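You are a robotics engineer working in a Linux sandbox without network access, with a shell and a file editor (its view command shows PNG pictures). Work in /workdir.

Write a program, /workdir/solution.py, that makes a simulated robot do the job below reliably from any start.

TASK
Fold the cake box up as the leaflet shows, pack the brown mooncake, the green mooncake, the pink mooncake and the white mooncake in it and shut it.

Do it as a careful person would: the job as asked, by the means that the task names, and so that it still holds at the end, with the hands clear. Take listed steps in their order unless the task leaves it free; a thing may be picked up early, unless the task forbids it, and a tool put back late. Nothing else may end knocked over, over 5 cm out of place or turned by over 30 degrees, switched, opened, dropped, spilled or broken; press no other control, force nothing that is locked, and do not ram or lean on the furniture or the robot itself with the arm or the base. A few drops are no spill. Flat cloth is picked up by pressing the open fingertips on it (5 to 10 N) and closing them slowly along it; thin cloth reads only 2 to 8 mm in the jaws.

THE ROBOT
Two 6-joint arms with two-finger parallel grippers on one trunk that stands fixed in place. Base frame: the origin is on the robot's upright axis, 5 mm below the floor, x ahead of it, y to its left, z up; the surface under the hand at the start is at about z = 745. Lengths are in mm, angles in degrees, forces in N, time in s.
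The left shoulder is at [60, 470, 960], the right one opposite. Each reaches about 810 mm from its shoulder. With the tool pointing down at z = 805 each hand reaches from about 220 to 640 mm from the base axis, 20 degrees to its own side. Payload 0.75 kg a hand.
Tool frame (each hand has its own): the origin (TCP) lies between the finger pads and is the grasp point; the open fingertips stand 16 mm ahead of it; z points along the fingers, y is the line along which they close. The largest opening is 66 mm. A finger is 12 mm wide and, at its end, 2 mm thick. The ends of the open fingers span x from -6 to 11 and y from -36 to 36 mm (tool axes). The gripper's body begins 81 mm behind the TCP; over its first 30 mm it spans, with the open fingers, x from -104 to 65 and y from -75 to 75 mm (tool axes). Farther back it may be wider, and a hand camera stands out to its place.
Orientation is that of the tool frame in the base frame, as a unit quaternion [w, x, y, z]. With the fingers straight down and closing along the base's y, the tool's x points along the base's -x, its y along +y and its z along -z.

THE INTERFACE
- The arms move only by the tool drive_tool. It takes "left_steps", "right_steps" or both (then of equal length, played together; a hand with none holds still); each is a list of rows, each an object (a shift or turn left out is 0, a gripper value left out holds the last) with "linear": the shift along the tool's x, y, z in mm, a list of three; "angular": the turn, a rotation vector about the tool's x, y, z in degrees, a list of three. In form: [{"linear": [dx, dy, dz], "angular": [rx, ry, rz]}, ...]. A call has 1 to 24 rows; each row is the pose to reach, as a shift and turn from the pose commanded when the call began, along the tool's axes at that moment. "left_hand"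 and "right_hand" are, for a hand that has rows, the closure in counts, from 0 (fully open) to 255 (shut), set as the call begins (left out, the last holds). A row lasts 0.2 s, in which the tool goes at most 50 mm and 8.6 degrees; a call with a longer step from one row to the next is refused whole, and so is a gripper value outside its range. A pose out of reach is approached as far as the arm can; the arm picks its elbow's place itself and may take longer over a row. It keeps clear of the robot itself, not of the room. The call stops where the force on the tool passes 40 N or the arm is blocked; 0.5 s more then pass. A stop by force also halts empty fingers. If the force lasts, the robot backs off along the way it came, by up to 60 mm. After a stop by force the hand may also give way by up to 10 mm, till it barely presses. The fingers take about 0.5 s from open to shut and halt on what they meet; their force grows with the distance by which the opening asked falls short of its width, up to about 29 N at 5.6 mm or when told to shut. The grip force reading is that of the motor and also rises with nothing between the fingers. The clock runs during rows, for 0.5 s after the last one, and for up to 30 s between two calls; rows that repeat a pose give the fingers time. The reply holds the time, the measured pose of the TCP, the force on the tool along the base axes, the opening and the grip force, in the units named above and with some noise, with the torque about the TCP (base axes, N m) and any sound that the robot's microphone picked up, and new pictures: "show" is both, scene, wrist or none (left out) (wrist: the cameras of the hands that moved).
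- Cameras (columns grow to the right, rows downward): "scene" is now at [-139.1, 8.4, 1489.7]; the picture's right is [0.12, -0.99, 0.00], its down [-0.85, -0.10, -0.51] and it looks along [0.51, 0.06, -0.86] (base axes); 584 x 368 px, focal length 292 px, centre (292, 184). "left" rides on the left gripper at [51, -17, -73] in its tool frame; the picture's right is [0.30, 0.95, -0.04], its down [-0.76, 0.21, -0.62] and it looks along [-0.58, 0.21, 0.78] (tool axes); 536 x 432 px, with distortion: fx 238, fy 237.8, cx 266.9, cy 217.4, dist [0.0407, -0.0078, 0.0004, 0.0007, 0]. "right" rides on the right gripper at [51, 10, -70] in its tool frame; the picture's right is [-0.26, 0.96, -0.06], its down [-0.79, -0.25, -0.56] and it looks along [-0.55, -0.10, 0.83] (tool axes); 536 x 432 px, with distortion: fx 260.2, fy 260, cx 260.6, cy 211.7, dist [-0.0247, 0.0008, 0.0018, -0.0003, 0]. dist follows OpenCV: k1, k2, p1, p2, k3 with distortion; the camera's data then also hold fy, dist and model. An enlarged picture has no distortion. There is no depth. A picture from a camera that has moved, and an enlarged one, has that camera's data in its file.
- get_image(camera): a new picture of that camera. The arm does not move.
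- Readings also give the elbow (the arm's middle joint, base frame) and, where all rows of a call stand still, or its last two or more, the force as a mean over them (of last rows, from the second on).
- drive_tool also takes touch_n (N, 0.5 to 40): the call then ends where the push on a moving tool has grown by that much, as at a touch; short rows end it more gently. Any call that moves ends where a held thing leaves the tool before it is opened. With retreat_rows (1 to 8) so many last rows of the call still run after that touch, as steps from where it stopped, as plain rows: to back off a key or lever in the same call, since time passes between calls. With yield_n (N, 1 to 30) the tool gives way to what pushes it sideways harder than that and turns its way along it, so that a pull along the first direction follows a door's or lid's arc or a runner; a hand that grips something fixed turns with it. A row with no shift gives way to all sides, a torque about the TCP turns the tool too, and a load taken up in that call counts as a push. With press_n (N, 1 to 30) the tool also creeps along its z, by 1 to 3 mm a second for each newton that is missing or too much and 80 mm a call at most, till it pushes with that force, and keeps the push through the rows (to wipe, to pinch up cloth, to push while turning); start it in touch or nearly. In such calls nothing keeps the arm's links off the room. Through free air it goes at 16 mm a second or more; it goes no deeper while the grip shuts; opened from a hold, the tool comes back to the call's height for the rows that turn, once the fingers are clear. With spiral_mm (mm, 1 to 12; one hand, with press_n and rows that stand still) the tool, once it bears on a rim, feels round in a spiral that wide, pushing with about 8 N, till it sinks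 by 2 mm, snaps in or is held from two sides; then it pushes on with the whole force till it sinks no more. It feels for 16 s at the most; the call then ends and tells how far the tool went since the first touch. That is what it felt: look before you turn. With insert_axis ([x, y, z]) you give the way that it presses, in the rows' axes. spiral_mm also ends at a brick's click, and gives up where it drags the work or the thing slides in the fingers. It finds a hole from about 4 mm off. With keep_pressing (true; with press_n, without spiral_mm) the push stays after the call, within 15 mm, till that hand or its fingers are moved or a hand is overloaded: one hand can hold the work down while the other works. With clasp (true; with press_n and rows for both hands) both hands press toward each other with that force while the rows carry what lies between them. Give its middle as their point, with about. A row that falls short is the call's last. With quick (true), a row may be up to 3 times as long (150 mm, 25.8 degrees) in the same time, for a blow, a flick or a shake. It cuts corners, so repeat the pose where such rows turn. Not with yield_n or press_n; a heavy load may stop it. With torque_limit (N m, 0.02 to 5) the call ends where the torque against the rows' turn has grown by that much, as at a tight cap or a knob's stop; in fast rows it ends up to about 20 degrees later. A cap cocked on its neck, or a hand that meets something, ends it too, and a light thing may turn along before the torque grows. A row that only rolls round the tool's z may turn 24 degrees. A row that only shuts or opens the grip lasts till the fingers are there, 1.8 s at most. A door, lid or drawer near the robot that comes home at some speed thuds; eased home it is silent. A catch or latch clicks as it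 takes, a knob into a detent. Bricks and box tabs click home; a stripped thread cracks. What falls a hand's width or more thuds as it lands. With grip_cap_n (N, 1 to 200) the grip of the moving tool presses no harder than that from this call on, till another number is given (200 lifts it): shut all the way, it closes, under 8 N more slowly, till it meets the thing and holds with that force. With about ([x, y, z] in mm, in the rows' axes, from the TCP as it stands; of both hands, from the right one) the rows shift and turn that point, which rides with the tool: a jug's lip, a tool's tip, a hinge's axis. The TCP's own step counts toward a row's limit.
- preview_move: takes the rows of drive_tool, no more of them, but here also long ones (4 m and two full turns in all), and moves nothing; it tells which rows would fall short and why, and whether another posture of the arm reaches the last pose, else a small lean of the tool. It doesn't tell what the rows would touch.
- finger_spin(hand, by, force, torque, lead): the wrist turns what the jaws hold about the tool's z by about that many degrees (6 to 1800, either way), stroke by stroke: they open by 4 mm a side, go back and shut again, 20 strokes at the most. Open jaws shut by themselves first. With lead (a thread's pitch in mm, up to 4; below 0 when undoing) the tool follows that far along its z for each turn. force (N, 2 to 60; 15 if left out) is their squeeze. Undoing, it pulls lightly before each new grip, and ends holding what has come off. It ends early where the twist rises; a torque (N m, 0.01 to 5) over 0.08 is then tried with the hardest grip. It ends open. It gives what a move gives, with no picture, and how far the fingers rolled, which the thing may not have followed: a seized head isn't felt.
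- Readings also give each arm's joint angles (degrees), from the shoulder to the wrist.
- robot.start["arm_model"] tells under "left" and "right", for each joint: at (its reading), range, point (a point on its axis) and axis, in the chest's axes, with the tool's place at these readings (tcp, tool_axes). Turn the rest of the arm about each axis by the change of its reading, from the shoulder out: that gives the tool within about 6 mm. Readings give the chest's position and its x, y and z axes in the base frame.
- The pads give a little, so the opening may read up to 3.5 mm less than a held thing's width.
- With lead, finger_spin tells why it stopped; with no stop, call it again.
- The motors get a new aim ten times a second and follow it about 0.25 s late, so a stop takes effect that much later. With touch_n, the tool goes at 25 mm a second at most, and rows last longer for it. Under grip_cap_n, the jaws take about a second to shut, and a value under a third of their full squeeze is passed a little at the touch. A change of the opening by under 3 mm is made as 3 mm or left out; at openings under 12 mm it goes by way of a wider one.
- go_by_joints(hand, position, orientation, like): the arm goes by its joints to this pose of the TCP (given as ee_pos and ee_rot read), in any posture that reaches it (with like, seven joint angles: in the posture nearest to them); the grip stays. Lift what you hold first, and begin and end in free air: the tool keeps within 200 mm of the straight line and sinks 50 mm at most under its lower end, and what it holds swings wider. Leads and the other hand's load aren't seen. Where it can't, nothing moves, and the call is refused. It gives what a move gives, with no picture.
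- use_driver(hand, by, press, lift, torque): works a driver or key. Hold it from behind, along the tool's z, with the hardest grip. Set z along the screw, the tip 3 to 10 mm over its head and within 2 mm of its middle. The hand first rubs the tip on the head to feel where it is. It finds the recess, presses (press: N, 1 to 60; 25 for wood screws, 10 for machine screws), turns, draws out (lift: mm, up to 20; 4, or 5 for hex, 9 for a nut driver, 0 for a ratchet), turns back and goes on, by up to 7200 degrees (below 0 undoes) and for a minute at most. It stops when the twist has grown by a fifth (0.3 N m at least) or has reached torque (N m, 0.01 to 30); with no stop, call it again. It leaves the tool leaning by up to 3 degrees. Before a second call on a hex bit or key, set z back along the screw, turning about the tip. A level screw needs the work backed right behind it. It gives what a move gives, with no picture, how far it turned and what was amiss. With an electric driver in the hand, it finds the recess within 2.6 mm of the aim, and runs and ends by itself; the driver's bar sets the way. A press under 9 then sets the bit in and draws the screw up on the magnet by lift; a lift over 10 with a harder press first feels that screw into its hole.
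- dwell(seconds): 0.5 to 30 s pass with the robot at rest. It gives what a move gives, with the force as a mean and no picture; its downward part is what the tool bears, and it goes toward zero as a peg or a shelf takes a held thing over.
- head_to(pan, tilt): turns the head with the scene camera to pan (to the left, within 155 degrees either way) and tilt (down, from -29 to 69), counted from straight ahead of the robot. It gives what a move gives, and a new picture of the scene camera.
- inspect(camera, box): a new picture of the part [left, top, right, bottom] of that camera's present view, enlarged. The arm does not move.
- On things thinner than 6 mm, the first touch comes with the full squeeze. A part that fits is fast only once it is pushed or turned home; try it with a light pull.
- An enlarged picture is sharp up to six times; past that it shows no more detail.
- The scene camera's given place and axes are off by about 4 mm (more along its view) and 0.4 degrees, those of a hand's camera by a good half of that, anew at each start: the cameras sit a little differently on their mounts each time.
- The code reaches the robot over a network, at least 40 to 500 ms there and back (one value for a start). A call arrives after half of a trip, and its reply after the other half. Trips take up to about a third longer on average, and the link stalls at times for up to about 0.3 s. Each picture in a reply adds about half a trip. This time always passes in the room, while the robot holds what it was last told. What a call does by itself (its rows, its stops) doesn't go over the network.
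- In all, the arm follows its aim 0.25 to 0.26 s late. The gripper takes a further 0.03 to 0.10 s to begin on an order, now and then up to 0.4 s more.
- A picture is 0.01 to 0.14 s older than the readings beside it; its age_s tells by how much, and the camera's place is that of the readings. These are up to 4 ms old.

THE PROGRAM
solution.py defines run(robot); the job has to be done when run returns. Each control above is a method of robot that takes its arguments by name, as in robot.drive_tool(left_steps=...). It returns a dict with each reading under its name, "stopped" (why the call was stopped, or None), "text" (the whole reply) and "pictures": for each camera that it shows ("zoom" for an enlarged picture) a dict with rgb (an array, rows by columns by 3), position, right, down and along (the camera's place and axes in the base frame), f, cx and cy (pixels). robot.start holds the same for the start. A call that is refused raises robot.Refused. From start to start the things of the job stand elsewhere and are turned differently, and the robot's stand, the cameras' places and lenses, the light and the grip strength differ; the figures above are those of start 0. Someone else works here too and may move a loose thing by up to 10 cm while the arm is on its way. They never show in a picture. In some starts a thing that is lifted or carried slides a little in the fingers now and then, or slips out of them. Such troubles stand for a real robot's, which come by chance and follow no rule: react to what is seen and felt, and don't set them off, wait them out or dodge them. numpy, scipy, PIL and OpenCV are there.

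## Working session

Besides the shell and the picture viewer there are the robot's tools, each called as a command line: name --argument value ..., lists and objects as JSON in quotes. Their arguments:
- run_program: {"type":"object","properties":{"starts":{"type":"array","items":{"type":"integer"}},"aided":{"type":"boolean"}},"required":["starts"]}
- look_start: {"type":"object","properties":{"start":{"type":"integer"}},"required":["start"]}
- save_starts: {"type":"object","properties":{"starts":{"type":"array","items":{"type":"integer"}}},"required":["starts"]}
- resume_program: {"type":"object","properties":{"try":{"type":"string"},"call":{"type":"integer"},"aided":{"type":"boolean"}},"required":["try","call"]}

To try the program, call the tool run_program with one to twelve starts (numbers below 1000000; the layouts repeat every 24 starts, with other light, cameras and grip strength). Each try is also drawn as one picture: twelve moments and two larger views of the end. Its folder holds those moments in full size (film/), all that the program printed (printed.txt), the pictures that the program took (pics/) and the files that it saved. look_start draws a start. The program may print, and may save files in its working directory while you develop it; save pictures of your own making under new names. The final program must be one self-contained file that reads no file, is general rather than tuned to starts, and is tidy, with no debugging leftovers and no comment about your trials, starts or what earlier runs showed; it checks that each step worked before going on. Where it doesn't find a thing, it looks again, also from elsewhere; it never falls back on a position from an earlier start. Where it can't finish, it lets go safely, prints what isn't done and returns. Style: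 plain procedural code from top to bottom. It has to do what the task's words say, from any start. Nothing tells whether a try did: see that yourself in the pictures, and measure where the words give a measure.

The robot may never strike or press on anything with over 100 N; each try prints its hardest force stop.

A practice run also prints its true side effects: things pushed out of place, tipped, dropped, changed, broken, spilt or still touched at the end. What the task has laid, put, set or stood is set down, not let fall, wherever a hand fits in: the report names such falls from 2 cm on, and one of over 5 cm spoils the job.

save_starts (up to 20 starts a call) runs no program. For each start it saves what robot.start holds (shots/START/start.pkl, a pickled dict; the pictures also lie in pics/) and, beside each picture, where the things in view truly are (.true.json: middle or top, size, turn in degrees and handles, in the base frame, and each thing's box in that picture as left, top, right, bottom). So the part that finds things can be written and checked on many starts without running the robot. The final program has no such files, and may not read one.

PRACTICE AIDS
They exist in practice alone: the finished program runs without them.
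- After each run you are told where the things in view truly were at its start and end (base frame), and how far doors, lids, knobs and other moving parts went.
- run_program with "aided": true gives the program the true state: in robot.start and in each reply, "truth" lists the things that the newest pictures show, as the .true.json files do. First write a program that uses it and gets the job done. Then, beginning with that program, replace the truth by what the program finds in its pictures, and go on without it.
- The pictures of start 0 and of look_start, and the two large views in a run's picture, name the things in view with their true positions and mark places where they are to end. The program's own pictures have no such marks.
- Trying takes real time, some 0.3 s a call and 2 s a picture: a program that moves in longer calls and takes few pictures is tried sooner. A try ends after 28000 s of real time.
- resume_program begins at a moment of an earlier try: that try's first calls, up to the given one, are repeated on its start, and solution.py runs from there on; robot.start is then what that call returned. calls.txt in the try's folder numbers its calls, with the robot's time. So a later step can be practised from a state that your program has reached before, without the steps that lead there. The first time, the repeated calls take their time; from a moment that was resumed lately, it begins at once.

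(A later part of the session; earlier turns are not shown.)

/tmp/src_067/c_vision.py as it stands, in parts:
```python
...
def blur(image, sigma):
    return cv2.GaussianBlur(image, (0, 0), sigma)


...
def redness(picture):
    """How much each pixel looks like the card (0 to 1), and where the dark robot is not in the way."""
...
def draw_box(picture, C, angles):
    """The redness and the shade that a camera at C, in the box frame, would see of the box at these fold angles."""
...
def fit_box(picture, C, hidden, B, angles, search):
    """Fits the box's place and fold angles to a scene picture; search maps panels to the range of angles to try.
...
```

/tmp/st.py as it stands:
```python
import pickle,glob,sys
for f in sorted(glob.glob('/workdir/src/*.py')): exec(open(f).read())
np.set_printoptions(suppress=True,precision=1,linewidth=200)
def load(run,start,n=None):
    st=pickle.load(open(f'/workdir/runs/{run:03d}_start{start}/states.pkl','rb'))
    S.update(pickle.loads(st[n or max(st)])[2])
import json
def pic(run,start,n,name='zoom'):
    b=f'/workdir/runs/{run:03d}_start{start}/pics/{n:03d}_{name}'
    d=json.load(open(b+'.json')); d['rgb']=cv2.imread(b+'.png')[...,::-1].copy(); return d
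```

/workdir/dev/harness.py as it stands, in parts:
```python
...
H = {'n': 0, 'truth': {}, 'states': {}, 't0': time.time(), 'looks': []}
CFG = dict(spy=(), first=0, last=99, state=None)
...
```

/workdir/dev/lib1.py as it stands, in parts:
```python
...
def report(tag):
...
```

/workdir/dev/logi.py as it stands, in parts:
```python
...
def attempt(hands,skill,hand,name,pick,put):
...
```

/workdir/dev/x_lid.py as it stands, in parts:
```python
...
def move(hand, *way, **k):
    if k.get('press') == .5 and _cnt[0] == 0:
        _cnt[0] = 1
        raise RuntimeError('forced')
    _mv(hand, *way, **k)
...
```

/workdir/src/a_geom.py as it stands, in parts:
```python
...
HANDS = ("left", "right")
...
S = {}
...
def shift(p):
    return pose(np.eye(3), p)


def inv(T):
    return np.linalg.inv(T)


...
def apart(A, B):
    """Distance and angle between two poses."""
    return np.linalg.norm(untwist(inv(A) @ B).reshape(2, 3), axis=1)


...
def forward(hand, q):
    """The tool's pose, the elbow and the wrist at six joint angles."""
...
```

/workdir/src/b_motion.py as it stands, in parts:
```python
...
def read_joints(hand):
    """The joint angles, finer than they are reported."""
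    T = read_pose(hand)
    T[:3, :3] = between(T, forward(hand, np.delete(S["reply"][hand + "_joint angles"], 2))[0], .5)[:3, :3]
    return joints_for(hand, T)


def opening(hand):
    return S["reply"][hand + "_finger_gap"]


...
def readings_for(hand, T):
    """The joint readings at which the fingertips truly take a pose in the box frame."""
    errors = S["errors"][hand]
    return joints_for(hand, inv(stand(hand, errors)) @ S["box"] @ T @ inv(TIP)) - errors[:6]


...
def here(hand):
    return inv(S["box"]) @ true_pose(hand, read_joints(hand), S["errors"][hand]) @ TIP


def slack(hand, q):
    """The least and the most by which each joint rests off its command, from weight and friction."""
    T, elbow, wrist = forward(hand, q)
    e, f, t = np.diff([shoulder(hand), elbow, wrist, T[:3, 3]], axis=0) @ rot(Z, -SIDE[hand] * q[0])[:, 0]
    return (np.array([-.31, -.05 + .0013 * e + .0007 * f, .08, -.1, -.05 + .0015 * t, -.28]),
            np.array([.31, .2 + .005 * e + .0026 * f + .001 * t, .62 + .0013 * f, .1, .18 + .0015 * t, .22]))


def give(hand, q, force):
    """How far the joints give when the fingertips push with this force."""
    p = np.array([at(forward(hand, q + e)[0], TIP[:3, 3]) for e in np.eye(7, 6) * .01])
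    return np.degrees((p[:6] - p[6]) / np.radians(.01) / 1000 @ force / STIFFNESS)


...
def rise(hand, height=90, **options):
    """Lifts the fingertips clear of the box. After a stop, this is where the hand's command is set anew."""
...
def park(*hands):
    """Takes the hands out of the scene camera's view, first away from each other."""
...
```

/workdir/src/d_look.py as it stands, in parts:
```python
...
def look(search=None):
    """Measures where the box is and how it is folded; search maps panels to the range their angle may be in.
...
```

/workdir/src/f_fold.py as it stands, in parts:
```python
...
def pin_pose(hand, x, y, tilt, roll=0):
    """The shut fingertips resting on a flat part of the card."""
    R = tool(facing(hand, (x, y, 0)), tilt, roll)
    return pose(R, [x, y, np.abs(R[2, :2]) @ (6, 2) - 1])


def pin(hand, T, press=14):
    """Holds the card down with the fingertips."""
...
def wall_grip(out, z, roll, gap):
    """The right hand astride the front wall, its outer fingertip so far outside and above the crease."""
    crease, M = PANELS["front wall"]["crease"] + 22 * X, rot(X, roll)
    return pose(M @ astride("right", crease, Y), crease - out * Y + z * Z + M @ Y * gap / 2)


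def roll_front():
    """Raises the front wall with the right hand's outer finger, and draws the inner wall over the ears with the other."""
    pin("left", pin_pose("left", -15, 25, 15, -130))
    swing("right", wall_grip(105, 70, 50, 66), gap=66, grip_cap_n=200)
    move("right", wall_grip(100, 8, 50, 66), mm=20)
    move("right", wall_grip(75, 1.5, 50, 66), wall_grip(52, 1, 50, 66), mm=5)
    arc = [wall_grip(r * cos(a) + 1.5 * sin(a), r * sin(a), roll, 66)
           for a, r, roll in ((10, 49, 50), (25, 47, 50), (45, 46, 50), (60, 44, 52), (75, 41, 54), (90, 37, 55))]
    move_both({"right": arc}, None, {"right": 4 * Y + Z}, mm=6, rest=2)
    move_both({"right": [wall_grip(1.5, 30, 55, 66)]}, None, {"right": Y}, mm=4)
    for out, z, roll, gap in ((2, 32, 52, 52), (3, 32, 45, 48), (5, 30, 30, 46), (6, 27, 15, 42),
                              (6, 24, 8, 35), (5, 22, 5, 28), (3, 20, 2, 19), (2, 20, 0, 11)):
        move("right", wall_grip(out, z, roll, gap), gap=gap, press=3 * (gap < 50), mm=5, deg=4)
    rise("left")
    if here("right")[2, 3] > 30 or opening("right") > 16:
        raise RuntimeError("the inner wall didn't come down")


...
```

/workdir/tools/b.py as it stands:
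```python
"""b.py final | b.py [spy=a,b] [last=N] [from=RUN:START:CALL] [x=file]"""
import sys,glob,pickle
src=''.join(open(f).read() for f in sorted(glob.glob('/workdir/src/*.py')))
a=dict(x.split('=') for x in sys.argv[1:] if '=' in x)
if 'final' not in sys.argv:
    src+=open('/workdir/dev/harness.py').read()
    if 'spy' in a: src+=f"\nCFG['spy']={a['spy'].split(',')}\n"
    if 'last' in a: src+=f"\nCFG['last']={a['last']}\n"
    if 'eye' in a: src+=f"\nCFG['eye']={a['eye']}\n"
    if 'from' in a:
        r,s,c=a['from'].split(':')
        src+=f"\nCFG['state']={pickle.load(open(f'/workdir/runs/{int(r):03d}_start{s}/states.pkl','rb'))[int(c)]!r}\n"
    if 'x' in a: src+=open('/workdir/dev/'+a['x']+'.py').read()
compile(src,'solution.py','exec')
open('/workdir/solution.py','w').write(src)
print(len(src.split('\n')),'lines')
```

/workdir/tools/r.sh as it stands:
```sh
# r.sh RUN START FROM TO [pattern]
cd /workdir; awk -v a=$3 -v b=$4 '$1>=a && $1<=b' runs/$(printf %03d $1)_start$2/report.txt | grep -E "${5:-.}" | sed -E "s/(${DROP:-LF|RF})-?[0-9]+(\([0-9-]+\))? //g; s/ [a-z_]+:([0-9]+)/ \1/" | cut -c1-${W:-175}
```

View /workdir/runs/069_start33/film/11_993s.png

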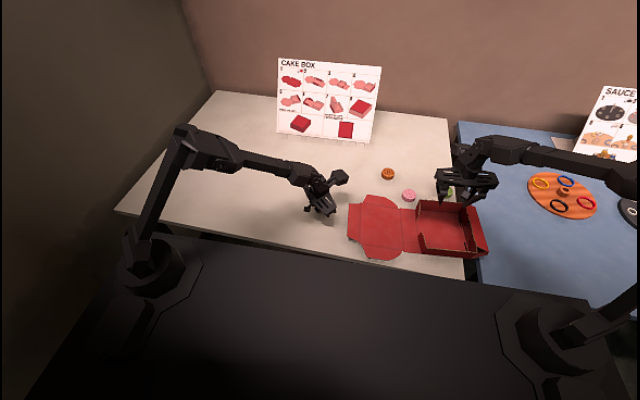

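resume_program --try "069_start33" --call 403 --aided true

```text
start 33: the program ran to its end; ended at 1012 s after 113 calls; force stops 0; side effects: none; picture: runs/070_start33/film.png
truly, at the start (base frame, mm): cake box middle [428.0, 171.0, 737.0], turned 41.0 degrees; brown mooncake middle [642.0, -82.0, 748.0], turned 98.0 degrees; cake box inside top [427.0, 172.0, 739.0], turned 41.0 degrees; green mooncake middle [296.0, -74.0, 748.0], turned 46.0 degrees; pink mooncake middle [396.0, -180.0, 748.0], turned 100.0 degrees; white mooncake middle [465.0, -273.0, 748.0], turned -97.0 degrees; cake box left side middle [344.0, 97.0, 737.0], turned to 0.0 degrees (shut 90.0, open 0.0); cake box left back ear middle [277.0, 173.0, 737.0], turned to 0.0 degrees (shut 90.0, open 0.0); cake box left front ear middle [412.0, 20.0, 737.0], turned to -0.0 degrees (shut 90.0, open 0.0); cake box left lid wing middle [218.0, 256.0, 737.0], turned to 0.0 degrees (shut 90.0, open 0.0); cake box back wall middle [360.0, 248.0, 737.0], turned to -0.0 degrees (shut 90.0, open 0.0); cake box front wall middle [496.0, 94.0, 737.0], turned to -0.0 degrees (shut 90.0, open 0.0); cake box wall top middle [515.0, 73.0, 737.0], turned to -0.0 degrees (shut 90.0, open 0.0); cake box lid middle [296.0, 320.0, 737.0], turned to -0.0 degrees (shut 90.0, open 0.0); cake box inner wall middle [534.0, 52.0, 737.0], turned to -0.0 degrees (shut 90.0, open 0.0); cake box right side middle [512.0, 245.0, 737.0], turned to -0.0 degrees (shut 90.0, open 0.0)
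truly, at the end (base frame, mm): cake box middle [384.0, -1.0, 737.0], turned -2.0 degrees; brown mooncake middle [612.0, -129.0, 748.0], turned 67.0 degrees; cake box inside top [384.0, 0.0, 739.0], turned -2.0 degrees; green mooncake middle [556.0, -339.0, 748.0], turned -7.0 degrees; pink mooncake middle [515.0, -206.0, 748.0], turned 139.0 degrees; white mooncake middle [495.0, -288.0, 748.0], turned -71.0 degrees; cake box lid flap middle [396.0, 290.0, 737.0], turned to 0.1 degrees (shut 90.0, open 0.0); cake box left lid wing middle [291.0, 205.0, 737.0], turned to 0.1 degrees (shut 90.0, open 0.0); cake box lid middle [392.0, 198.0, 737.0], turned to 0.0 degrees (shut 90.0, open 0.0)
truly, parts that move: cake box left side turns from 90 (shut) to 0 (open) degrees: 0 at the start, 0 to 143.7 on the way, 89 at the end; cake box left back ear turns from 90 (shut) to 0 (open) degrees: 0 at the start, -20.5 to 148.4 on the way, 84 at the end; cake box left front ear turns from 90 (shut) to 0 (open) degrees: -0 at the start, -20.5 to 148 on the way, 89.6 at the end; cake box left lid wing turns from 90 (shut) to 0 (open) degrees: 0 at the start, 0 to 0.1 on the way, 0.1 at the end; cake box back wall turns from 90 (shut) to 0 (open) degrees: -0 at the start, -2.2 to 0.2 on the way, -0 at the end; cake box front wall turns from 90 (shut) to 0 (open) degrees: -0 at the start, -3 to 93.1 on the way, 89.5 at the end; cake box wall top turns from 90 (shut) to 0 (open) degrees: -0 at the start, -0.1 to 83.3 on the way, 83.3 at the end; cake box lid turns from 90 (shut) to 0 (open) degrees: -0 at the start, -0 to 1.7 on the way, 0 at the end
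done
```

```bash
cd /workdir && DROP='LB|RB' W=200 sh tools/r.sh 70 33 430 520
```

```text
430 . 1348 | r 2.8,-149.9,1.0 e 2.8,-1.9,2.0 g55/7 F -2,-2,9
431 . 1351 | r 0.9,-147.5,4.3 e 0.9,0.5,0.3 g52/0 F 0,0,-0
435 L 1506 t891 at 391,-7,-2 m0.00 LS81 RS80 LF84 RF85 WT-3(1) IW34(30) | box -8,-0,-1 y0 t0
437 . 1324 | r -0.6,-154.1,4.2 e -0.6,0.4,0.5 g66/0 F -0,-0,1
438 . 1325 | r -0.6,-154.5,-0.8 e -0.6,-0.1,1.4 g66/0 F -0,-0,3
439 . 1326 | r -0.7,-154.5,-1.0 e -0.7,-0.0,1.3 g66/0 F -0,-0,16 R -4,-3,22
440 . 1338 | r -0.8,-151.2,-0.9 e -0.8,0.7,1.3 g59/0 F -0,-0,16
441 . 1338 | r -0.7,-147.0,-0.7 e -0.7,0.4,1.3 g48/2 F -0,-0,16
442 . 1338 | r -0.9,-143.6,-0.3 e -0.9,-0.7,1.5 g42/2 F 0,-0,14
443 . 1338 | r -0.6,-138.2,-0.2 e -0.6,0.2,1.4 g30/1 F 0,0,15
444 . 1338 | r -0.9,-134.6,-0.0 e -0.9,-0.7,1.5 g23/2 F -0,-1,16 R -2,-4,22
445 . 1338 | r -0.8,-130.8,0.2 e -0.8,-1.4,1.5 g16/2 F -0,-0,14 R -3,-4,22
446 . 1343 | r 0.1,-127.3,4.1 e 0.1,0.2,-1.3 g4/6 F 1,0,10 R -9,-13,26
447 . 1345 | r 0.6,-125.7,4.6 e 0.6,0.4,0.5 g8/0 F -1,-1,1
448 . 1346 | r 1.1,-127.4,6.8 e 1.1,1.7,0.1 g16/0 F 1,1,3
449 . 1348 | r 1.8,-133.0,0.8 e 1.8,0.5,1.8 g24/0 F -1,-1,6
450 . 1351 | r 0.4,-134.5,4.1 e 0.4,-1.0,0.1 g25/0 F 0,-0,0
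454 L 1506 t925 at 393,-1,-2 m0.01 LS81 RS80 LF84 RF85 WT20(30) IW51(40) | box -8,-0,-1 y0 t0
455 . 1210 | l -17.4,25.5,89.5 e -2.5,0.5,-0.9 g0/0 F 0,-0,-2 | LS81 RS78 LF84 RF84 WT30 IW40 box -8,-0,-1 y0 t0
457 . 1211 | l -15.3,27.0,5.6 e -0.3,2.0,-0.7 g0/0 F -0,0,1 | LS81 RS78 LF84 RF84 WT30 IW40 box -8,-0,-1 y0 t0
459 . 1212 | l -14.9,27.7,2.4 e 0.1,2.7,2.0 g0/1 F -1,2,5 | LS81 RS78 LF84 RF84 WT30 box -8,-0,-1 y0 t0
461 . 1213 | l -14.8,27.9,2.3 e 0.2,2.9,1.9 g0/0 F -1,2,16 | LS81 RS78 LF84 RF84 WT30 box -8,-0,-1 y0 t0
463 . 1443 | r 22.3,-161.2,91.6 e 0.3,-0.8,-2.2 g66/0 F -3,-3,-2 | LS81 RS78 LF84 RF84 WT30 IW40 box -8,-0,-1 y0 t0
465 . 1444 | r 23.2,-156.4,30.4 e 1.2,-1.0,-1.4 g66/0 F -4,-4,-0 | LS81 RS78 LF84 RF84 WT30 IW40 box -8,-0,-1 y0 t0
467 . 1445 | r 32.6,-117.5,24.6 e 10.6,-10.1,-0.2 g66/0 F -3,-9,4 | LS81 RS78 LF84 RF84 WT30 IW40 box -8,-0,-1 y0 t0
469 . 1448 | r 25.2,-55.6,77.4 e 3.2,3.6,14.9 g66/0 F -4,-9,0 | LS80 RS78 LF109 RF105 FW93 WT28 IW39 box -8,-0,-1 y0 t0
471 . 1449 | r 23.3,-60.6,54.4 e 1.3,-1.4,-1.1 g66/0 F 0,-1,0 | LS80 RS78 LF88 RF88 FW85 WT28 IW39 box -8,-0,-1 y0 t0
473 . 1452 | r 24.3,-65.0,50.2 e 2.3,-2.5,-0.8 g52/0 F -0,-1,1 | LS80 RS78 LF88 RF88 FW83 WT32 IW41 box -8,-0,-1 y0 t0
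475 . 1452 | r 25.0,-66.9,42.0 e 3.0,-4.3,-5.4 g49/3 F 4,3,8 | LS80 RS79 LF88 RF88 FW83 WT29 IW64 box -8,-0,-1 y0 t0
477 . 1452 | r 25.0,-65.1,40.6 e 3.0,-3.4,0.6 g46/1 F -0,-3,9 | LS82 RS82 LF94 RF94 FW87 WT36 IW66 box -8,-0,-1 y0 t0
479 . 1452 | r 21.2,-61.8,30.6 e -0.8,0.5,-0.3 g43/1 F 1,1,3 | LS84 RS84 LF89 RF89 FW87 WT48 IW77 box -8,-0,-1 y0 t0
481 . 1452 | r 20.4,-61.6,27.4 e -1.6,3.7,2.5 g35/2 F 0,1,5 | LS85 RS85 LF89 RF89 FW88 WT48 IW88 box -8,-0,-1 y0 t0
483 . 1452 | r 20.2,-64.0,24.9 e -1.8,3.6,3.2 g28/4 F 0,1,4 | LS86 RS86 LF89 RF89 FW88 WT48 IW98 box -8,-0,-1 y0 t0
485 . 1452 | r 20.4,-67.4,22.5 e -1.6,2.7,3.6 g20/12 F 1,1,4 | LS86 RS86 LF90 RF90 FW89 WT51 IW108 box -8,-0,-1 y0 t0
487 !! 1452 stopped in row 2 (right hand): the held thing left the tool; the commanded pose is now the measured one
488 !! 1452 stopped in row 4 (right hand): the held thing left the tool; the commanded pose is now the measured one
489 . 1452 | r 18.6,-73.1,14.9 e -3.4,0.0,-3.6 g12/2 F 0,1,0 | LS88 RS88 LF90 RF90 FW90 WT58 IW118 box -8,-1,-1 y0 t0
491 . 1453 | l -16.0,26.7,88.0 e -1.5,-1.1,-2.0 g0/0 F 0,-0,-2 | LS88 RS88 LF90 RF90 FW90 WT57 IW118 box -9,-2,-1 y0 t0
496 L 1465 t976 at 392,-3,-2 m0.01 LS88 RS88 LF90 RF90 FW91 WT55 IW120 | box -8,-1,-1 y-0 t0
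498 . 1469 | l -64.9,-71.4,61.9 e 0.1,0.6,-1.1 g0/0 F -0,0,-2
499 . 1471 | l -65.5,-71.9,56.2 e -0.5,0.5,3.2 g0/0 F -0,0,3
500 . 1472 | r 19.5,-75.1,13.8 e -2.5,-2.0,-6.7 g12/2 F 0,0,-4
501 . 1473 | r 19.4,-76.0,13.7 e -2.6,-2.9,-6.8 g8/18 F 0,0,-3
502 . 1474 | l -64.7,-71.9,55.8 e 0.3,0.5,2.8 g0/0 F -0,1,16
503 . 1476 | l -64.7,-71.7,55.7 e 0.3,0.7,2.7 g0/0 F -0,0,25 R 3,-10,26
504 !! 1477  heard: click, click
504 . 1477 | r 19.9,-76.0,11.0 e 0.4,0.4,3.3 g8/18 F -0,-0,14
505 . 1478 | r 19.8,-76.1,11.1 e -0.1,-0.1,0.1 g8/18 F -0,-0,1
506 . 1479 | r 19.1,-78.3,7.6 e -0.7,-2.4,-3.4 g18/0 F 0,-0,-0
507 . 1480 | r 22.3,-74.2,20.1 e 0.3,-1.6,-2.4 g18/0 F 1,1,-3
508 . 1484 | l -65.5,-73.3,67.2 e -0.7,-2.7,-0.8 g0/0 F -0,1,-2
510 . 1512 | r 21.3,-74.1,20.7 e -0.7,-1.5,-1.8 g30/0 F 1,1,-4
516 L 1514 t1012 at 392,-1,-2 m0.00 LS89 RS89 LF90 RF90 FW90 WT84 IW95 | box -8,-0,-1 y0 t0
516 == step 4 t1012 real 1714
```

```bash
cd /workdir && for d in runs/06[2-6]*; do echo "== $d"; awk '/^def leave_roll/,/^def fold_front/' $d/solution.py | head -22; done; cat dev/x_nolatch.py; cat tools/ed.py
```

```text
== runs/062_start3
== runs/063_start3
== runs/064_start0
== runs/064_start10
== runs/064_start11
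== runs/064_start19
== runs/064_start3
== runs/064_start5
== runs/064_start7
== runs/064_start8
== runs/065_start12
== runs/065_start14
== runs/065_start15
== runs/065_start16
== runs/065_start17
== runs/065_start18
== runs/065_start2
== runs/065_start20
== runs/065_start21
== runs/065_start22
== runs/065_start23
== runs/065_start32
== runs/066_start14
def leave_roll():
    """Takes the right hand off a roll that has not caught, while the left keeps the box from coming along."""
    park("left")
    pin("left", pin_pose("left", 20, 110, 10))
    for gap in (20, 35, 50, 66):
        move("right", gap=max(gap, opening("right")), grip_cap_n=200, rest=1)
    rise("right", 110, mm=10)


def fold_front():

_pt = press_tabs
_cnt = [0]
def press_tabs():
    _cnt[0] += 1
    if _cnt[0] == 1:
        raise RuntimeError('forced')
    _pt()
import glob
def sub(a,b,count=1):
    hits=[(f,open(f).read()) for f in sorted(glob.glob('/workdir/src/*.py'))+['/workdir/dev/harness.py']]
    n=sum(s.count(a) for f,s in hits)
    assert n==count or (count is None and n), (n,a)
    for f,s in hits:
        if a in s: open(f,'w').write(s.replace(a,b))
def fn(name,text):
    import re
    for f in sorted(glob.glob('/workdir/src/*.py')):
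        s=open(f).read()
        m=re.search(r'^def %s\(.*?(?=\n\n\n|\n?\Z)'%name,s,re.S|re.M)
        if m:
            if text: s=s[:m.start()]+text.strip('\n')+s[m.end():]
            else: s=s[:m.start()-3]+s[m.end():]
            open(f,'w').write(s);return
    assert 0,name
```

```bash
cd /workdir && python3 - <<'E'
import pickle
L=[l for l in pickle.load(open('runs/069_start33/looks.pkl','rb')) if l['n']==453][0]
open('dev/x_33.py','w').write(f'''
def fold_front():
    S['box'] = np.array({L['box'].tolist()})
    S['angles'].update({ {k: float(v) for k, v in L['angles'].items()} })
    H['n'] = 482
    for hand in HANDS:
        q = read_joints(hand)
        S["command"][hand] = forward(hand, q - np.mean(slack(hand, q), 0))[0]
        S['aim'][hand] = S['box'] @ here(hand)
    S['push']['left'] = -14 * Z
    q = read_joints('left')
    S['command']['left'] = forward('left', q - np.mean(slack('left', q), 0) + give('left', q, -14 * Z))[0]
    leave_roll()


def leave_roll():
    for gap in (20, 35, 50, 66):
        move("right", gap=max(gap, opening("right")), grip_cap_n=200, rest=1)
    for z in (25, 40, 55, 70, 90, 110):
        rise("right", z, mm=10)
''')
E
python3 tools/b.py spy=roll_front,leave_roll from=69:33:403 last=3 x=x_33
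```

```text
1899 lines
```

resume_program --try "069_start33" --call 481 --aided true

```text
start 33: the program ran to its end; ended at 996 s after 21 calls; force stops 0; side effects: cake box back is still touched; picture: runs/071_start33/film.png
truly, at the start (base frame, mm): cake box middle [428.0, 171.0, 737.0], turned 41.0 degrees; brown mooncake middle [642.0, -82.0, 748.0], turned 98.0 degrees; cake box inside top [427.0, 172.0, 739.0], turned 41.0 degrees; green mooncake middle [296.0, -74.0, 748.0], turned 46.0 degrees; pink mooncake middle [396.0, -180.0, 748.0], turned 100.0 degrees; white mooncake middle [465.0, -273.0, 748.0], turned -97.0 degrees; cake box left side middle [344.0, 97.0, 737.0], turned to 0.0 degrees (shut 90.0, open 0.0); cake box left back ear middle [277.0, 173.0, 737.0], turned to 0.0 degrees (shut 90.0, open 0.0); cake box left front ear middle [412.0, 20.0, 737.0], turned to -0.0 degrees (shut 90.0, open 0.0); cake box left lid wing middle [218.0, 256.0, 737.0], turned to 0.0 degrees (shut 90.0, open 0.0); cake box back wall middle [360.0, 248.0, 737.0], turned to -0.0 degrees (shut 90.0, open 0.0); cake box front wall middle [496.0, 94.0, 737.0], turned to -0.0 degrees (shut 90.0, open 0.0); cake box wall top middle [515.0, 73.0, 737.0], turned to -0.0 degrees (shut 90.0, open 0.0); cake box lid middle [296.0, 320.0, 737.0], turned to -0.0 degrees (shut 90.0, open 0.0); cake box inner wall middle [534.0, 52.0, 737.0], turned to -0.0 degrees (shut 90.0, open 0.0); cake box right side middle [512.0, 245.0, 737.0], turned to -0.0 degrees (shut 90.0, open 0.0)
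truly, at the end (base frame, mm): cake box middle [385.0, 1.0, 737.0], turned -2.0 degrees; brown mooncake middle [612.0, -129.0, 748.0], turned 67.0 degrees; cake box inside top [385.0, 3.0, 739.0], turned -2.0 degrees; green mooncake middle [556.0, -339.0, 748.0], turned -7.0 degrees; pink mooncake middle [515.0, -206.0, 748.0], turned 139.0 degrees; white mooncake middle [495.0, -288.0, 748.0], turned -71.0 degrees; cake box back wall middle [389.0, 103.0, 737.0], turned to -0.0 degrees (shut 90.0, open 0.0); cake box right back ear middle [449.0, 75.0, 766.0], turned to 84.3 degrees (shut 90.0, open 0.0); cake box inner wall middle [382.0, -86.0, 795.0], turned to 71.6 degrees (shut 90.0, open 0.0); cake box wall top middle [381.0, -108.0, 781.0], turned to 31.4 degrees (shut 90.0, open 0.0); cake box lid middle [392.0, 200.0, 737.0], turned to 0.1 degrees (shut 90.0, open 0.0); cake box left back ear middle [327.0, 79.0, 766.0], turned to 83.8 degrees (shut 90.0, open 0.0); cake box front wall middle [382.0, -92.0, 757.0], turned to 51.3 degrees (shut 90.0, open 0.0); cake box left front ear middle [322.0, -73.0, 766.0], turned to 84.2 degrees (shut 90.0, open 0.0); cake box right lid wing middle [494.0, 200.0, 737.0], turned to 0.1 degrees (shut 90.0, open 0.0); cake box right side middle [475.0, -2.0, 763.0], turned to 82.6 degrees (shut 90.0, open 0.0)
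truly, parts that move: cake box left side turns from 90 (shut) to 0 (open) degrees: 0 at the start, 0 to 87.8 on the way, 87.8 at the end; cake box left back ear turns from 90 (shut) to 0 (open) degrees: 0 at the start, 0 to 83.8 on the way, 83.8 at the end; cake box left front ear turns from 90 (shut) to 0 (open) degrees: -0 at the start, -0 to 101.9 on the way, 84.2 at the end; cake box left lid wing turns from 90 (shut) to 0 (open) degrees: 0 at the start, 0 to 0.1 on the way, 0.1 at the end; cake box back wall turns from 90 (shut) to 0 (open) degrees: -0 at the start, -0.1 to 9.2 on the way, -0 at the end; cake box front wall turns from 90 (shut) to 0 (open) degrees: -0 at the start, -0.6 to 92.1 on the way, 51.3 at the end; cake box wall top turns from 90 (shut) to 0 (open) degrees: -0 at the start, -0.4 to 56 on the way, 31.4 at the end; cake box lid turns from 90 (shut) to 0 (open) degrees: -0 at the start, -0 to 0.2 on the way, 0.1 at the end
done
```

```bash
cd /workdir && DROP='LB|RB' W=200 sh tools/r.sh 71 33 430 520; ls runs/071_start33/pics | tail -12
```

```text
483 . 1896 | r 19.6,-76.3,12.5 e -0.6,-1.0,-1.6 g20/2 F -0,-0,0 | RS88 LF90 RF90 FW90 WT52 IW118 box -8,-4,-1 y-0 t0
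485 . 1896 | r 19.2,-76.2,11.2 e -1.0,-0.9,-2.9 g36/1 F 0,0,-0 | RS88 LF90 RF90 FW89 WT48 IW114 box -8,-4,-1 y-0 t0
487 . 1896 | r 19.2,-76.5,11.1 e -1.0,-1.2,-3.0 g50/1 F 0,0,-0 | RS88 LF89 RF89 FW88 WT45 IW108 box -8,-4,-1 y-0 t0
489 . 1896 | r 19.2,-77.4,11.1 e -1.1,-2.1,-2.9 g66/0 F 0,0,0 | RS88 LF89 RF89 FW87 WT40 IW100 box -8,-4,-1 y-0 t0
491 . 1898 | r 17.9,-77.4,16.6 e -1.3,-0.0,-8.4 g66/1 F 1,2,-6 | RS88 LF89 RF89 FW87 WT40 IW103 BW3 box -8,-4,3 y-0 t3
493 . 1898 | r 15.8,-80.0,28.0 e -2.1,-2.6,-12.0 g66/1 F 1,2,-10 | RS88 LF89 RF89 FW88 WT39 IW112 BW9 box -8,-3,12 y-0 t9
495 . 1898 | r 13.1,-84.2,45.0 e -2.7,-4.1,-10.0 g66/0 F 0,0,-8 | RS88 LF88 RF88 FW79 WT33 IW88 box -8,-4,-1 y-0 t0
497 . 1898 | r 11.2,-88.9,58.5 e -2.0,-4.7,-11.5 g66/0 F -0,-0,-7 | RS88 LF86 RF86 FW64 WT33 IW80 box -8,-4,-1 y-0 t0
499 . 1898 | r 8.9,-92.6,78.8 e -2.2,-3.8,-11.2 g66/0 F -0,-0,-7 | LF84 RF84 FW51 WT31 IW72 box -8,-4,-1 y-0 t0
501 . 1898 | r 6.6,-95.5,99.5 e -2.3,-2.8,-10.5 g66/0 F -0,-0,-6 | LF84 RF84 FW51 WT31 IW72 box -8,-4,-1 y-0 t0
502 == step 4 t996 real 353
549_zoom.json
549_zoom.png
551_zoom.json
551_zoom.png
553_zoom.json
553_zoom.png
555_zoom.json
555_zoom.png
557_zoom.json
557_zoom.png
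559_zoom.json
559_zoom.png
```

```bash
cd /workdir && python3 - <<'E'
import sys,pickle;sys.path.insert(0,'tools');from ed import *
sub('''    rise("left")
    if here("right")[2, 3] > 30 or opening("right") > 16:
        raise RuntimeError("the inner wall didn't come down")
''','''    for press in (5, 8, 11, 3):
        if here("right")[2, 3] < 30 and opening("right") < 16:
            break
        move("right", wall_grip(2, 20, 0, 11), press=press, mm=5, rest=12)
    else:
        raise RuntimeError("the inner wall didn't come down")
    move("right", wall_grip(2, 20, 0, 11), press=3, mm=5)
    rise("left")
''')
sub('''    pin("left", pin_pose("left", 20, 110, 10))
    for gap in (20, 35, 50, 66):
        move("right", gap=max(gap, opening("right")), grip_cap_n=200, rest=1)
''','''    pin("left", pin_pose("left", 20, 140, 10))
    T, start = here("right"), opening("right")
    for gap in np.linspace(start, 66, 5)[1:]:
        move("right", shift((gap - start) / 2 * Y) @ T, gap=gap, grip_cap_n=200, rest=1)
''')
L=[l for l in pickle.load(open('runs/069_start33/looks.pkl','rb')) if l['n']==453][0]
open('dev/x_33.py','w').write(f'''
_fold_front = fold_front
def fold_front():
    S['box'] = np.array({L['box'].tolist()})
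    S['angles'].update({ {k: float(v) for k, v in L['angles'].items()} })
    H['n'] = 471
    S['aim']['right'] = S['box'] @ wall_grip(2, 20, 0, 11)
    S['aim']['left'] = S['box'] @ pin_pose("left", -15, 25, 15, -130)
    S['push'].update(left=-14 * Z, right=-3 * Z)
    for h in HANDS:
        q = readings_for(h, inv(S['box']) @ S['aim'][h])
        S['command'][h] = forward(h, q - np.mean(slack(h, q), 0) + give(h, q, S['push'][h]))[0]
    for press in (5, 8, 11, 3):
        if here("right")[2, 3] < 30 and opening("right") < 16:
            break
        move("right", wall_grip(2, 20, 0, 11), press=press, mm=5, rest=12)
    move("right", wall_grip(2, 20, 0, 11), press=3, mm=5)
    rise("left")
    attempt(HANDS, leave_roll)
    park("right", "left")
    look({{"front wall": (0, 92), "wall top": (16, 60), "inner wall": (36, 120), "left side": (76, 92), "right side": (76, 92)}})
    CFG['spy'] = ()
    _fold_front()
''')
E
python3 tools/b.py spy=fold_front from=69:33:403 last=3 x=x_33
```

```text
1908 lines
```

resume_program --try "069_start33" --call 470 --aided true

```text
start 33: the program ran to its end; ended at 1091 s after 85 calls; force stops 0; side effects: none; picture: runs/072_start33/film.png
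truly, at the start (base frame, mm): cake box middle [428.0, 171.0, 737.0], turned 41.0 degrees; brown mooncake middle [642.0, -82.0, 748.0], turned 98.0 degrees; cake box inside top [427.0, 172.0, 739.0], turned 41.0 degrees; green mooncake middle [296.0, -74.0, 748.0], turned 46.0 degrees; pink mooncake middle [396.0, -180.0, 748.0], turned 100.0 degrees; white mooncake middle [465.0, -273.0, 748.0], turned -97.0 degrees; cake box left side middle [344.0, 97.0, 737.0], turned to 0.0 degrees (shut 90.0, open 0.0); cake box left back ear middle [277.0, 173.0, 737.0], turned to 0.0 degrees (shut 90.0, open 0.0); cake box left front ear middle [412.0, 20.0, 737.0], turned to -0.0 degrees (shut 90.0, open 0.0); cake box left lid wing middle [218.0, 256.0, 737.0], turned to 0.0 degrees (shut 90.0, open 0.0); cake box back wall middle [360.0, 248.0, 737.0], turned to -0.0 degrees (shut 90.0, open 0.0); cake box front wall middle [496.0, 94.0, 737.0], turned to -0.0 degrees (shut 90.0, open 0.0); cake box wall top middle [515.0, 73.0, 737.0], turned to -0.0 degrees (shut 90.0, open 0.0); cake box lid middle [296.0, 320.0, 737.0], turned to -0.0 degrees (shut 90.0, open 0.0); cake box inner wall middle [534.0, 52.0, 737.0], turned to -0.0 degrees (shut 90.0, open 0.0); cake box right side middle [512.0, 245.0, 737.0], turned to -0.0 degrees (shut 90.0, open 0.0)
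truly, at the end (base frame, mm): cake box middle [385.0, 6.0, 737.0], turned 0.0 degrees; brown mooncake middle [612.0, -129.0, 748.0], turned 67.0 degrees; cake box inside top [385.0, 8.0, 739.0], turned 0.0 degrees; green mooncake middle [556.0, -339.0, 748.0], turned -7.0 degrees; pink mooncake middle [515.0, -206.0, 748.0], turned 139.0 degrees; white mooncake middle [495.0, -288.0, 748.0], turned -71.0 degrees; cake box lid flap middle [383.0, 298.0, 737.0], turned to 0.1 degrees (shut 90.0, open 0.0); cake box left lid wing middle [282.0, 208.0, 737.0], turned to 0.2 degrees (shut 90.0, open 0.0); cake box lid middle [383.0, 206.0, 737.0], turned to -0.0 degrees (shut 90.0, open 0.0)
truly, parts that move: cake box left side turns from 90 (shut) to 0 (open) degrees: 0 at the start, 0 to 89.4 on the way, 88.9 at the end; cake box left back ear turns from 90 (shut) to 0 (open) degrees: 0 at the start, 0 to 83.9 on the way, 83.4 at the end; cake box left front ear turns from 90 (shut) to 0 (open) degrees: -0 at the start, -0 to 101.9 on the way, 89.6 at the end; cake box left lid wing turns from 90 (shut) to 0 (open) degrees: 0 at the start, 0 to 0.2 on the way, 0.2 at the end; cake box back wall turns from 90 (shut) to 0 (open) degrees: -0 at the start, -1.2 to 0.4 on the way, 0 at the end; cake box front wall turns from 90 (shut) to 0 (open) degrees: -0 at the start, -0.6 to 92.1 on the way, 89.5 at the end; cake box wall top turns from 90 (shut) to 0 (open) degrees: -0 at the start, -0.4 to 80.7 on the way, 80.7 at the end; cake box lid turns from 90 (shut) to 0 (open) degrees: -0 at the start, -0 to 0.6 on the way, -0 at the end
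done
```

```bash
cd /workdir && DROP='LB|RB' W=200 sh tools/r.sh 72 33 430 515; sh tools/r.sh 72 33 516 700 ' L |!!|=='
```

```text
472 !! 1900 stopped in row 10 (right hand): the held thing left the tool; the commanded pose is now the measured one
473 . 1900 | r 17.0,-73.7,9.0 e -5.0,-0.6,-9.5 g11/2 F 0,2,-1 | LS88 RS88 LF90 RF90 FW91 WT57 IW121 box -8,-1,-1 y-0 t0
475 . 1901 | r 16.9,-73.8,9.1 e -5.1,-0.7,-9.4 g11/1 F -1,0,0 | LS88 RS88 LF90 RF90 FW90 WT58 IW120 box -8,-1,-1 y-0 t0
477 . 1902 | l -16.3,27.3,87.7 e -2.2,-0.3,-2.3 g0/0 F -0,0,-1 | LS88 RS88 LF90 RF90 FW90 WT57 IW120 box -6,-4,-1 y-0 t0
480 . 390 | l -18.2,198.5,120.4 e -0.5,-1.0,0.4 g0/0 F -0,-0,-0 | LS88 RS88 LF90 RF90 FW90 WT57 IW120 box -6,-4,-1 y-0 t0
482 . 394 | l -112.9,552.6,226.9 e 0.9,0.6,0.6 g0/0 F 0,0,3 | LS88 RS88 LF90 RF90 FW90 WT57 IW120 box -6,-4,-1 y-0 t0
484 . 1210 | l 18.2,139.3,89.0 e -1.8,-0.7,-1.1 g0/0 F 0,-0,-2 | LS88 RS88 LF90 RF90 FW90 WT57 IW120 box -5,-5,-1 y-0 t0
486 . 1211 | l 20.3,140.7,5.0 e 0.3,0.7,-1.1 g0/0 F 0,-0,-0 | RS88 LF90 RF90 FW90 WT57 IW120 box -5,-5,-1 y-0 t0
488 . 1212 | l 20.2,140.8,2.5 e 0.2,0.8,2.4 g0/0 F -0,0,4 | RS88 LF90 RF90 FW90 WT57 IW120 box -5,-5,-1 y-0 t0
490 . 1213 | l 20.4,141.2,2.6 e 0.4,1.2,2.5 g0/0 F -1,1,17 R -3,5,23 | RS88 LF90 RF90 FW90 WT57 IW120 box -5,-5,-1 y-0 t0
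492 . 1499 | r 20.2,-69.5,8.1 e -0.0,-0.2,-0.7 g25/2 F -0,-1,1 | RS88 LF90 RF90 FW89 WT48 IW112 box -5,-5,-1 y-0 t0
494 . 1499 | r 19.6,-64.1,4.9 e -0.7,-1.8,-3.8 g39/2 F -0,-1,0 | RS88 LF89 RF89 FW85 WT34 IW99 box -5,-5,0 y-0 t0
496 . 1499 | r 20.9,-58.6,5.5 e 0.7,-3.2,-3.2 g53/1 F 0,-1,1 | RS84 LF88 RF88 FW82 WT31 IW71 box -5,-5,-1 y-0 t0
498 . 1499 | r 21.4,-52.4,6.1 e 1.1,-3.8,-2.7 g66/1 F 0,-0,-0 | RS83 LF88 RF88 FW82 WT31 IW71 box -5,-5,-1 y-0 t0
500 . 1500 | r 20.6,-52.6,109.0 e -0.8,-0.2,-1.0 g66/0 F 0,0,-1 | RS83 LF84 RF84 FW51 WT31 IW71 BW-1 LID1 box -5,-5,0 y-0 t0
503 . 390 | r 18.6,-227.5,120.8 e 0.3,-1.2,0.8 g66/0 F 0,0,-0 | RS82 LF84 RF84 FW51 WT31 IW71 BW-1 LID1 box -5,-5,0 y-0 t0
505 . 394 | r -76.7,-567.3,226.3 e -0.0,0.2,0.0 g66/0 F 0,0,0 | LS84 RS82 RF84 WT31 IW71 BW-1 LID1 box -5,-5,0 y-0 t0
507 . 391 | l 20.7,139.9,118.0 e 0.4,-1.2,-2.0 g0/0 F 0,-0,-2 | LS84 RS82 RF84 IW71 box -9,-1,-1 y1 t0
509 . 394 | l -114.2,553.7,225.9 e -0.4,1.7,-0.3 g0/0 F 0,0,-0 | LS84 RS82 IW71 box -9,-1,-1 y1 t0
511 L 1905 t1005 at 393,4,-1 m0.01 LS83 RS84 LF84 RF85 FW50 WT47 IW59 | box -9,0,-1 y-0 t0
512 L 926 t1005 at 393,4,-1 m0.01 LS83 RS84 LF84 RF85 FW50 WT47 IW59 | box -9,0,-1 y-0 t0
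514 S pink 523,-206(8,0) brown 620,-129(8,0) green 564,-339(8,0) white 502,-287(7,1)
536 L 1470 t1056 at 394,3,-0 m0.01 LS88 RS88 LB84 RB85 FW91 WT55 IW120 | box -8,0,-1 y0 t0
544 !! 1482  heard: click, click
555 L 1520 t1091 at 393,7,1 m0.00 LS89 RS89 LB84 RB85 FW90 WT84(81) IW95(98) | box -8,-1,-1 y-1 t0
555 == step 4 t1091 real 515
```

```bash
cd /workdir && DROP='XX' W=170 sh tools/r.sh 69 70 318 345; grep -h -A0 "finger_gap\|left_finger" runs/069_start70/calls.txt | head -2; python3 - <<'E'
import glob,re,collections
c=collections.Counter()
for d in sorted(glob.glob('/workdir/runs/06[4-9]*')):
    try: src=open(d+'/solution.py').read().split('\n'); rep=open(d+'/report.txt').read().split('\n')
    except: continue
    i=[k for k,l in enumerate(src) if 'gap=0, grip_cap_n=12, rest=2' in l][0]+1
    cur=None
    for l in rep:
        if f'. turn_ear:{i} ' in l: cur=[re.search(r' g(\d+/\d+)',l).group(1).split('/')[0]]
        elif cur and f'!! turn_ear:{i+1} ' in l: cur.append('STOP')
        elif cur and f'. turn_ear:{i+1} ' in l: cur.append(re.search(r' g(\d+/\d+)',l).group(1).split('/')[0]); c[tuple(cur)]+=1; cur=None
print(c)
E
```

```text
319 . 1211 | l 20.5,180.2,5.4 e 0.5,0.2,-0.7 g0/26 F -0,0,1
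320 . 1212 | l 19.3,181.0,1.9 e -0.7,1.0,1.8 g0/26 F -1,1,4
321 . 1213 | l 19.4,181.1,1.6 e -0.6,1.1,1.6 g0/26 F -1,1,16
323 . 1409 | r -96.0,-110.8,32.7 e -0.4,0.1,-0.1 g24/0 F 0,1,0
324 . 1410 | r -94.4,-112.6,30.8 e 1.2,-1.8,-2.0 g2/14 F 1,1,-1
326 . 1411 | r -68.4,-37.8,34.8 e 2.5,3.0,0.7 g2/13 F 1,1,-1
327 . 1412 | r -52.8,-70.1,35.2 e 0.4,-0.4,0.2 g12/0 F -0,-0,0
331 L 1426 t657 at 425,-12,-1 m0.02 LS78 RS84(81) LF-5(84) RF-3 LB-6 RB-3 | box -1,-1,-1 y-1 t0
333 . 1409 | r -97.2,-110.1,33.2 e 0.6,0.9,0.3 g25/0 F -0,0,0
334 . 1410 | r -97.9,-112.0,31.0 e -0.1,-1.0,-1.8 g0/26 F -0,0,-0
336 . 1411 | r -77.8,-39.2,33.7 e 2.5,-1.4,-0.0 g0/26 F 0,-1,2
337 . 1412 | r -56.3,-70.1,35.0 e 0.5,-0.3,-0.0 g12/0 F 1,1,-1
341 L 1426 t685 at 425,-12,-1 m0.04 LS83(70) RS84(81) LF-6(91) RF-3 LB-6 RB-3 | box -1,-1,-2 y-1 t0
343 . 1409 | r -95.4,-111.0,33.8 e -0.2,-0.1,1.0 g24/0 F -0,0,1
344 . 1410 | r -94.6,-111.7,31.9 e 0.7,-0.8,-0.9 g0/25 F 0,0,-0
Counter({('2', '2'): 55, ('2', '3'): 22, ('3', '2'): 21, ('3', '3'): 15, ('0', '0'): 3, ('3', '4'): 2, ('4', '2'): 2, ('5', '3'): 1, ('4', '4'): 1, ('2', '4'): 1, ('5', '5'): 1})
```

```bash
cd /workdir && nproc; free -g | head -2; cat > dev/evl.py <<'E'
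"""evl.py [patch.py]: refits the saved looks that had a search, and lists the errors against the truth"""
exec(open('/tmp/st.py').read())
import collections, multiprocessing, os
cv2.setNumThreads(1)
for f in sys.argv[2:]: exec(open(f).read())
def one(d):
    out=[]
    try: Ls=pickle.load(open(d+'/looks.pkl','rb'))
    except Exception: return out
    for L in Ls:
        if not L['search'] or not any(sys.argv[1] in k for k in list(L['search'])[:1]): continue
        p=L['pic'];h=np.unpackbits(L['hidden'])[:p['rgb'][...,0].size].reshape(p['rgb'].shape[:2])>0
        ex=L['before'][1]|{n:(a+b)/2 for n,(a,b) in L['search'].items()}
        B0=L['before'][0] if apart(L['before'][0],L['box'])[0]<30 else L['box']
        B,ang,m=fit_box(p,L['C'],h,B0,ex,L['search'])
        for k in L['search']:
            t=L['truth'].get(k)
            if t and t['n']>=L['n']-2: out.append((os.path.basename(d),L['n'],k,ang[k],t['now'],m,k==list(L['search'])[0]))
    return out
with multiprocessing.Pool(int(os.environ.get('J',3))) as P: R=sum(P.map(one,sorted(glob.glob('/workdir/runs/06[4-9]*')),1),[])
by=collections.defaultdict(list)
for r in R: by[r[2],r[6]].append(r[3]-r[4])
for k,v in sorted(by.items()): v=np.array(v); print(k,len(v),f'mean {v.mean():.1f} med {np.median(v):.1f} p90 {np.percentile(abs(v),90):.1f} max {abs(v).max():.1f}')
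for r in sorted([r for r in R if r[6]],key=lambda r:-abs(r[3]-r[4]))[:8]: print(r[0],r[1],r[2],f'{r[3]:.0f} ({r[4]:.0f}) m{r[5]:.2f}')
E
time OMP_NUM_THREADS=1 python3 dev/evl.py ear
```

```text
2
               total        used        free      shared  buff/cache   available
Mem:               3           0           3           0           0           3
('left back ear', True) 28 mean -0.3 med -0.3 p90 1.6 max 1.8
('left front ear', True) 32 mean -12.0 med 0.0 p90 80.0 max 99.0
('left side', False) 60 mean 0.6 med -0.1 p90 0.9 max 15.6
('right back ear', True) 28 mean 0.3 med 0.3 p90 0.6 max 0.9
('right front ear', True) 28 mean -0.1 med -0.1 p90 0.6 max 0.8
('right side', False) 56 mean 1.3 med 1.3 p90 2.2 max 2.8
069_start70 351 left front ear -7 (92) m0.03
069_start70 361 left front ear -6 (93) m0.03
069_start70 341 left front ear -6 (91) m0.04
069_start70 331 left front ear -5 (84) m0.02
069_start48 349 left back ear 82 (84) m0.01
069_start50 379 left back ear 82 (84) m0.01
064_start3 405 left back ear 86 (85) m0.02
064_start10 356 left back ear 86 (84) m0.03
real	2m51.048s
user	5m34.412s
sys	0m2.779s
```

```bash
cd /workdir && cat > /tmp/t.py <<'E'
exec(open('/tmp/st.py').read())
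L=[l for l in pickle.load(open(f'/workdir/runs/069_start70/looks.pkl','rb')) if l['n']==331][0]
p=L['pic'];h=np.unpackbits(L['hidden'])[:p['rgb'][...,0].size].reshape(p['rgb'].shape[:2])>0
card=redness(p)[0];card = np.minimum(card / np.median(np.r_[card[card > .5], 1]), 1)
red = blur(p["rgb"][..., 0].astype(np.float32), .7)
shade = .8 * card * np.clip(1 - red / np.percentile(np.r_[red[card > .7], 255], 75), 0, 1)
seen=np.dstack([card,shade])
ds=[draw_box(p,inv(L['box'])@L['C'],L['angles']|{'left front ear':a}) for a in (-5,84)]
for a in range(-24,112,8):
    d=draw_box(p,inv(L['box'])@L['C'],L['angles']|{'left front ear':a}); print(a,(blur(np.float32((d-seen)*~h[...,None]),1)**2).sum((0,1)))
g=lambda x:np.uint8(np.dstack([np.clip(x,0,1)*255]*3))
cv2.imwrite('/tmp/a.png',np.vstack([np.hstack([p['rgb'][...,::-1],g(card)]),np.hstack([g(shade),g(ds[0][...,1])])]))
E
python3 /tmp/t.py
```

```text
-24 [1235.1 7225.4]
-16 [1006.8 7178.6]
-8 [ 765.2 7140.4]
0 [ 756.3 7151.7]
8 [ 763.4 7154.4]
16 [ 762.5 7153.6]
24 [ 764.8 7153.4]
32 [ 768.4 7153.1]
40 [ 765.7 7154.1]
48 [ 768.9 7153.3]
56 [ 761.7 7155.7]
64 [ 764.2 7154.3]
72 [ 756.  7155.5]
80 [ 727.9 7156.5]
88 [ 711.1 7163.7]
96 [ 749.7 7164.1]
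104 [ 745.4 7161.8]
```

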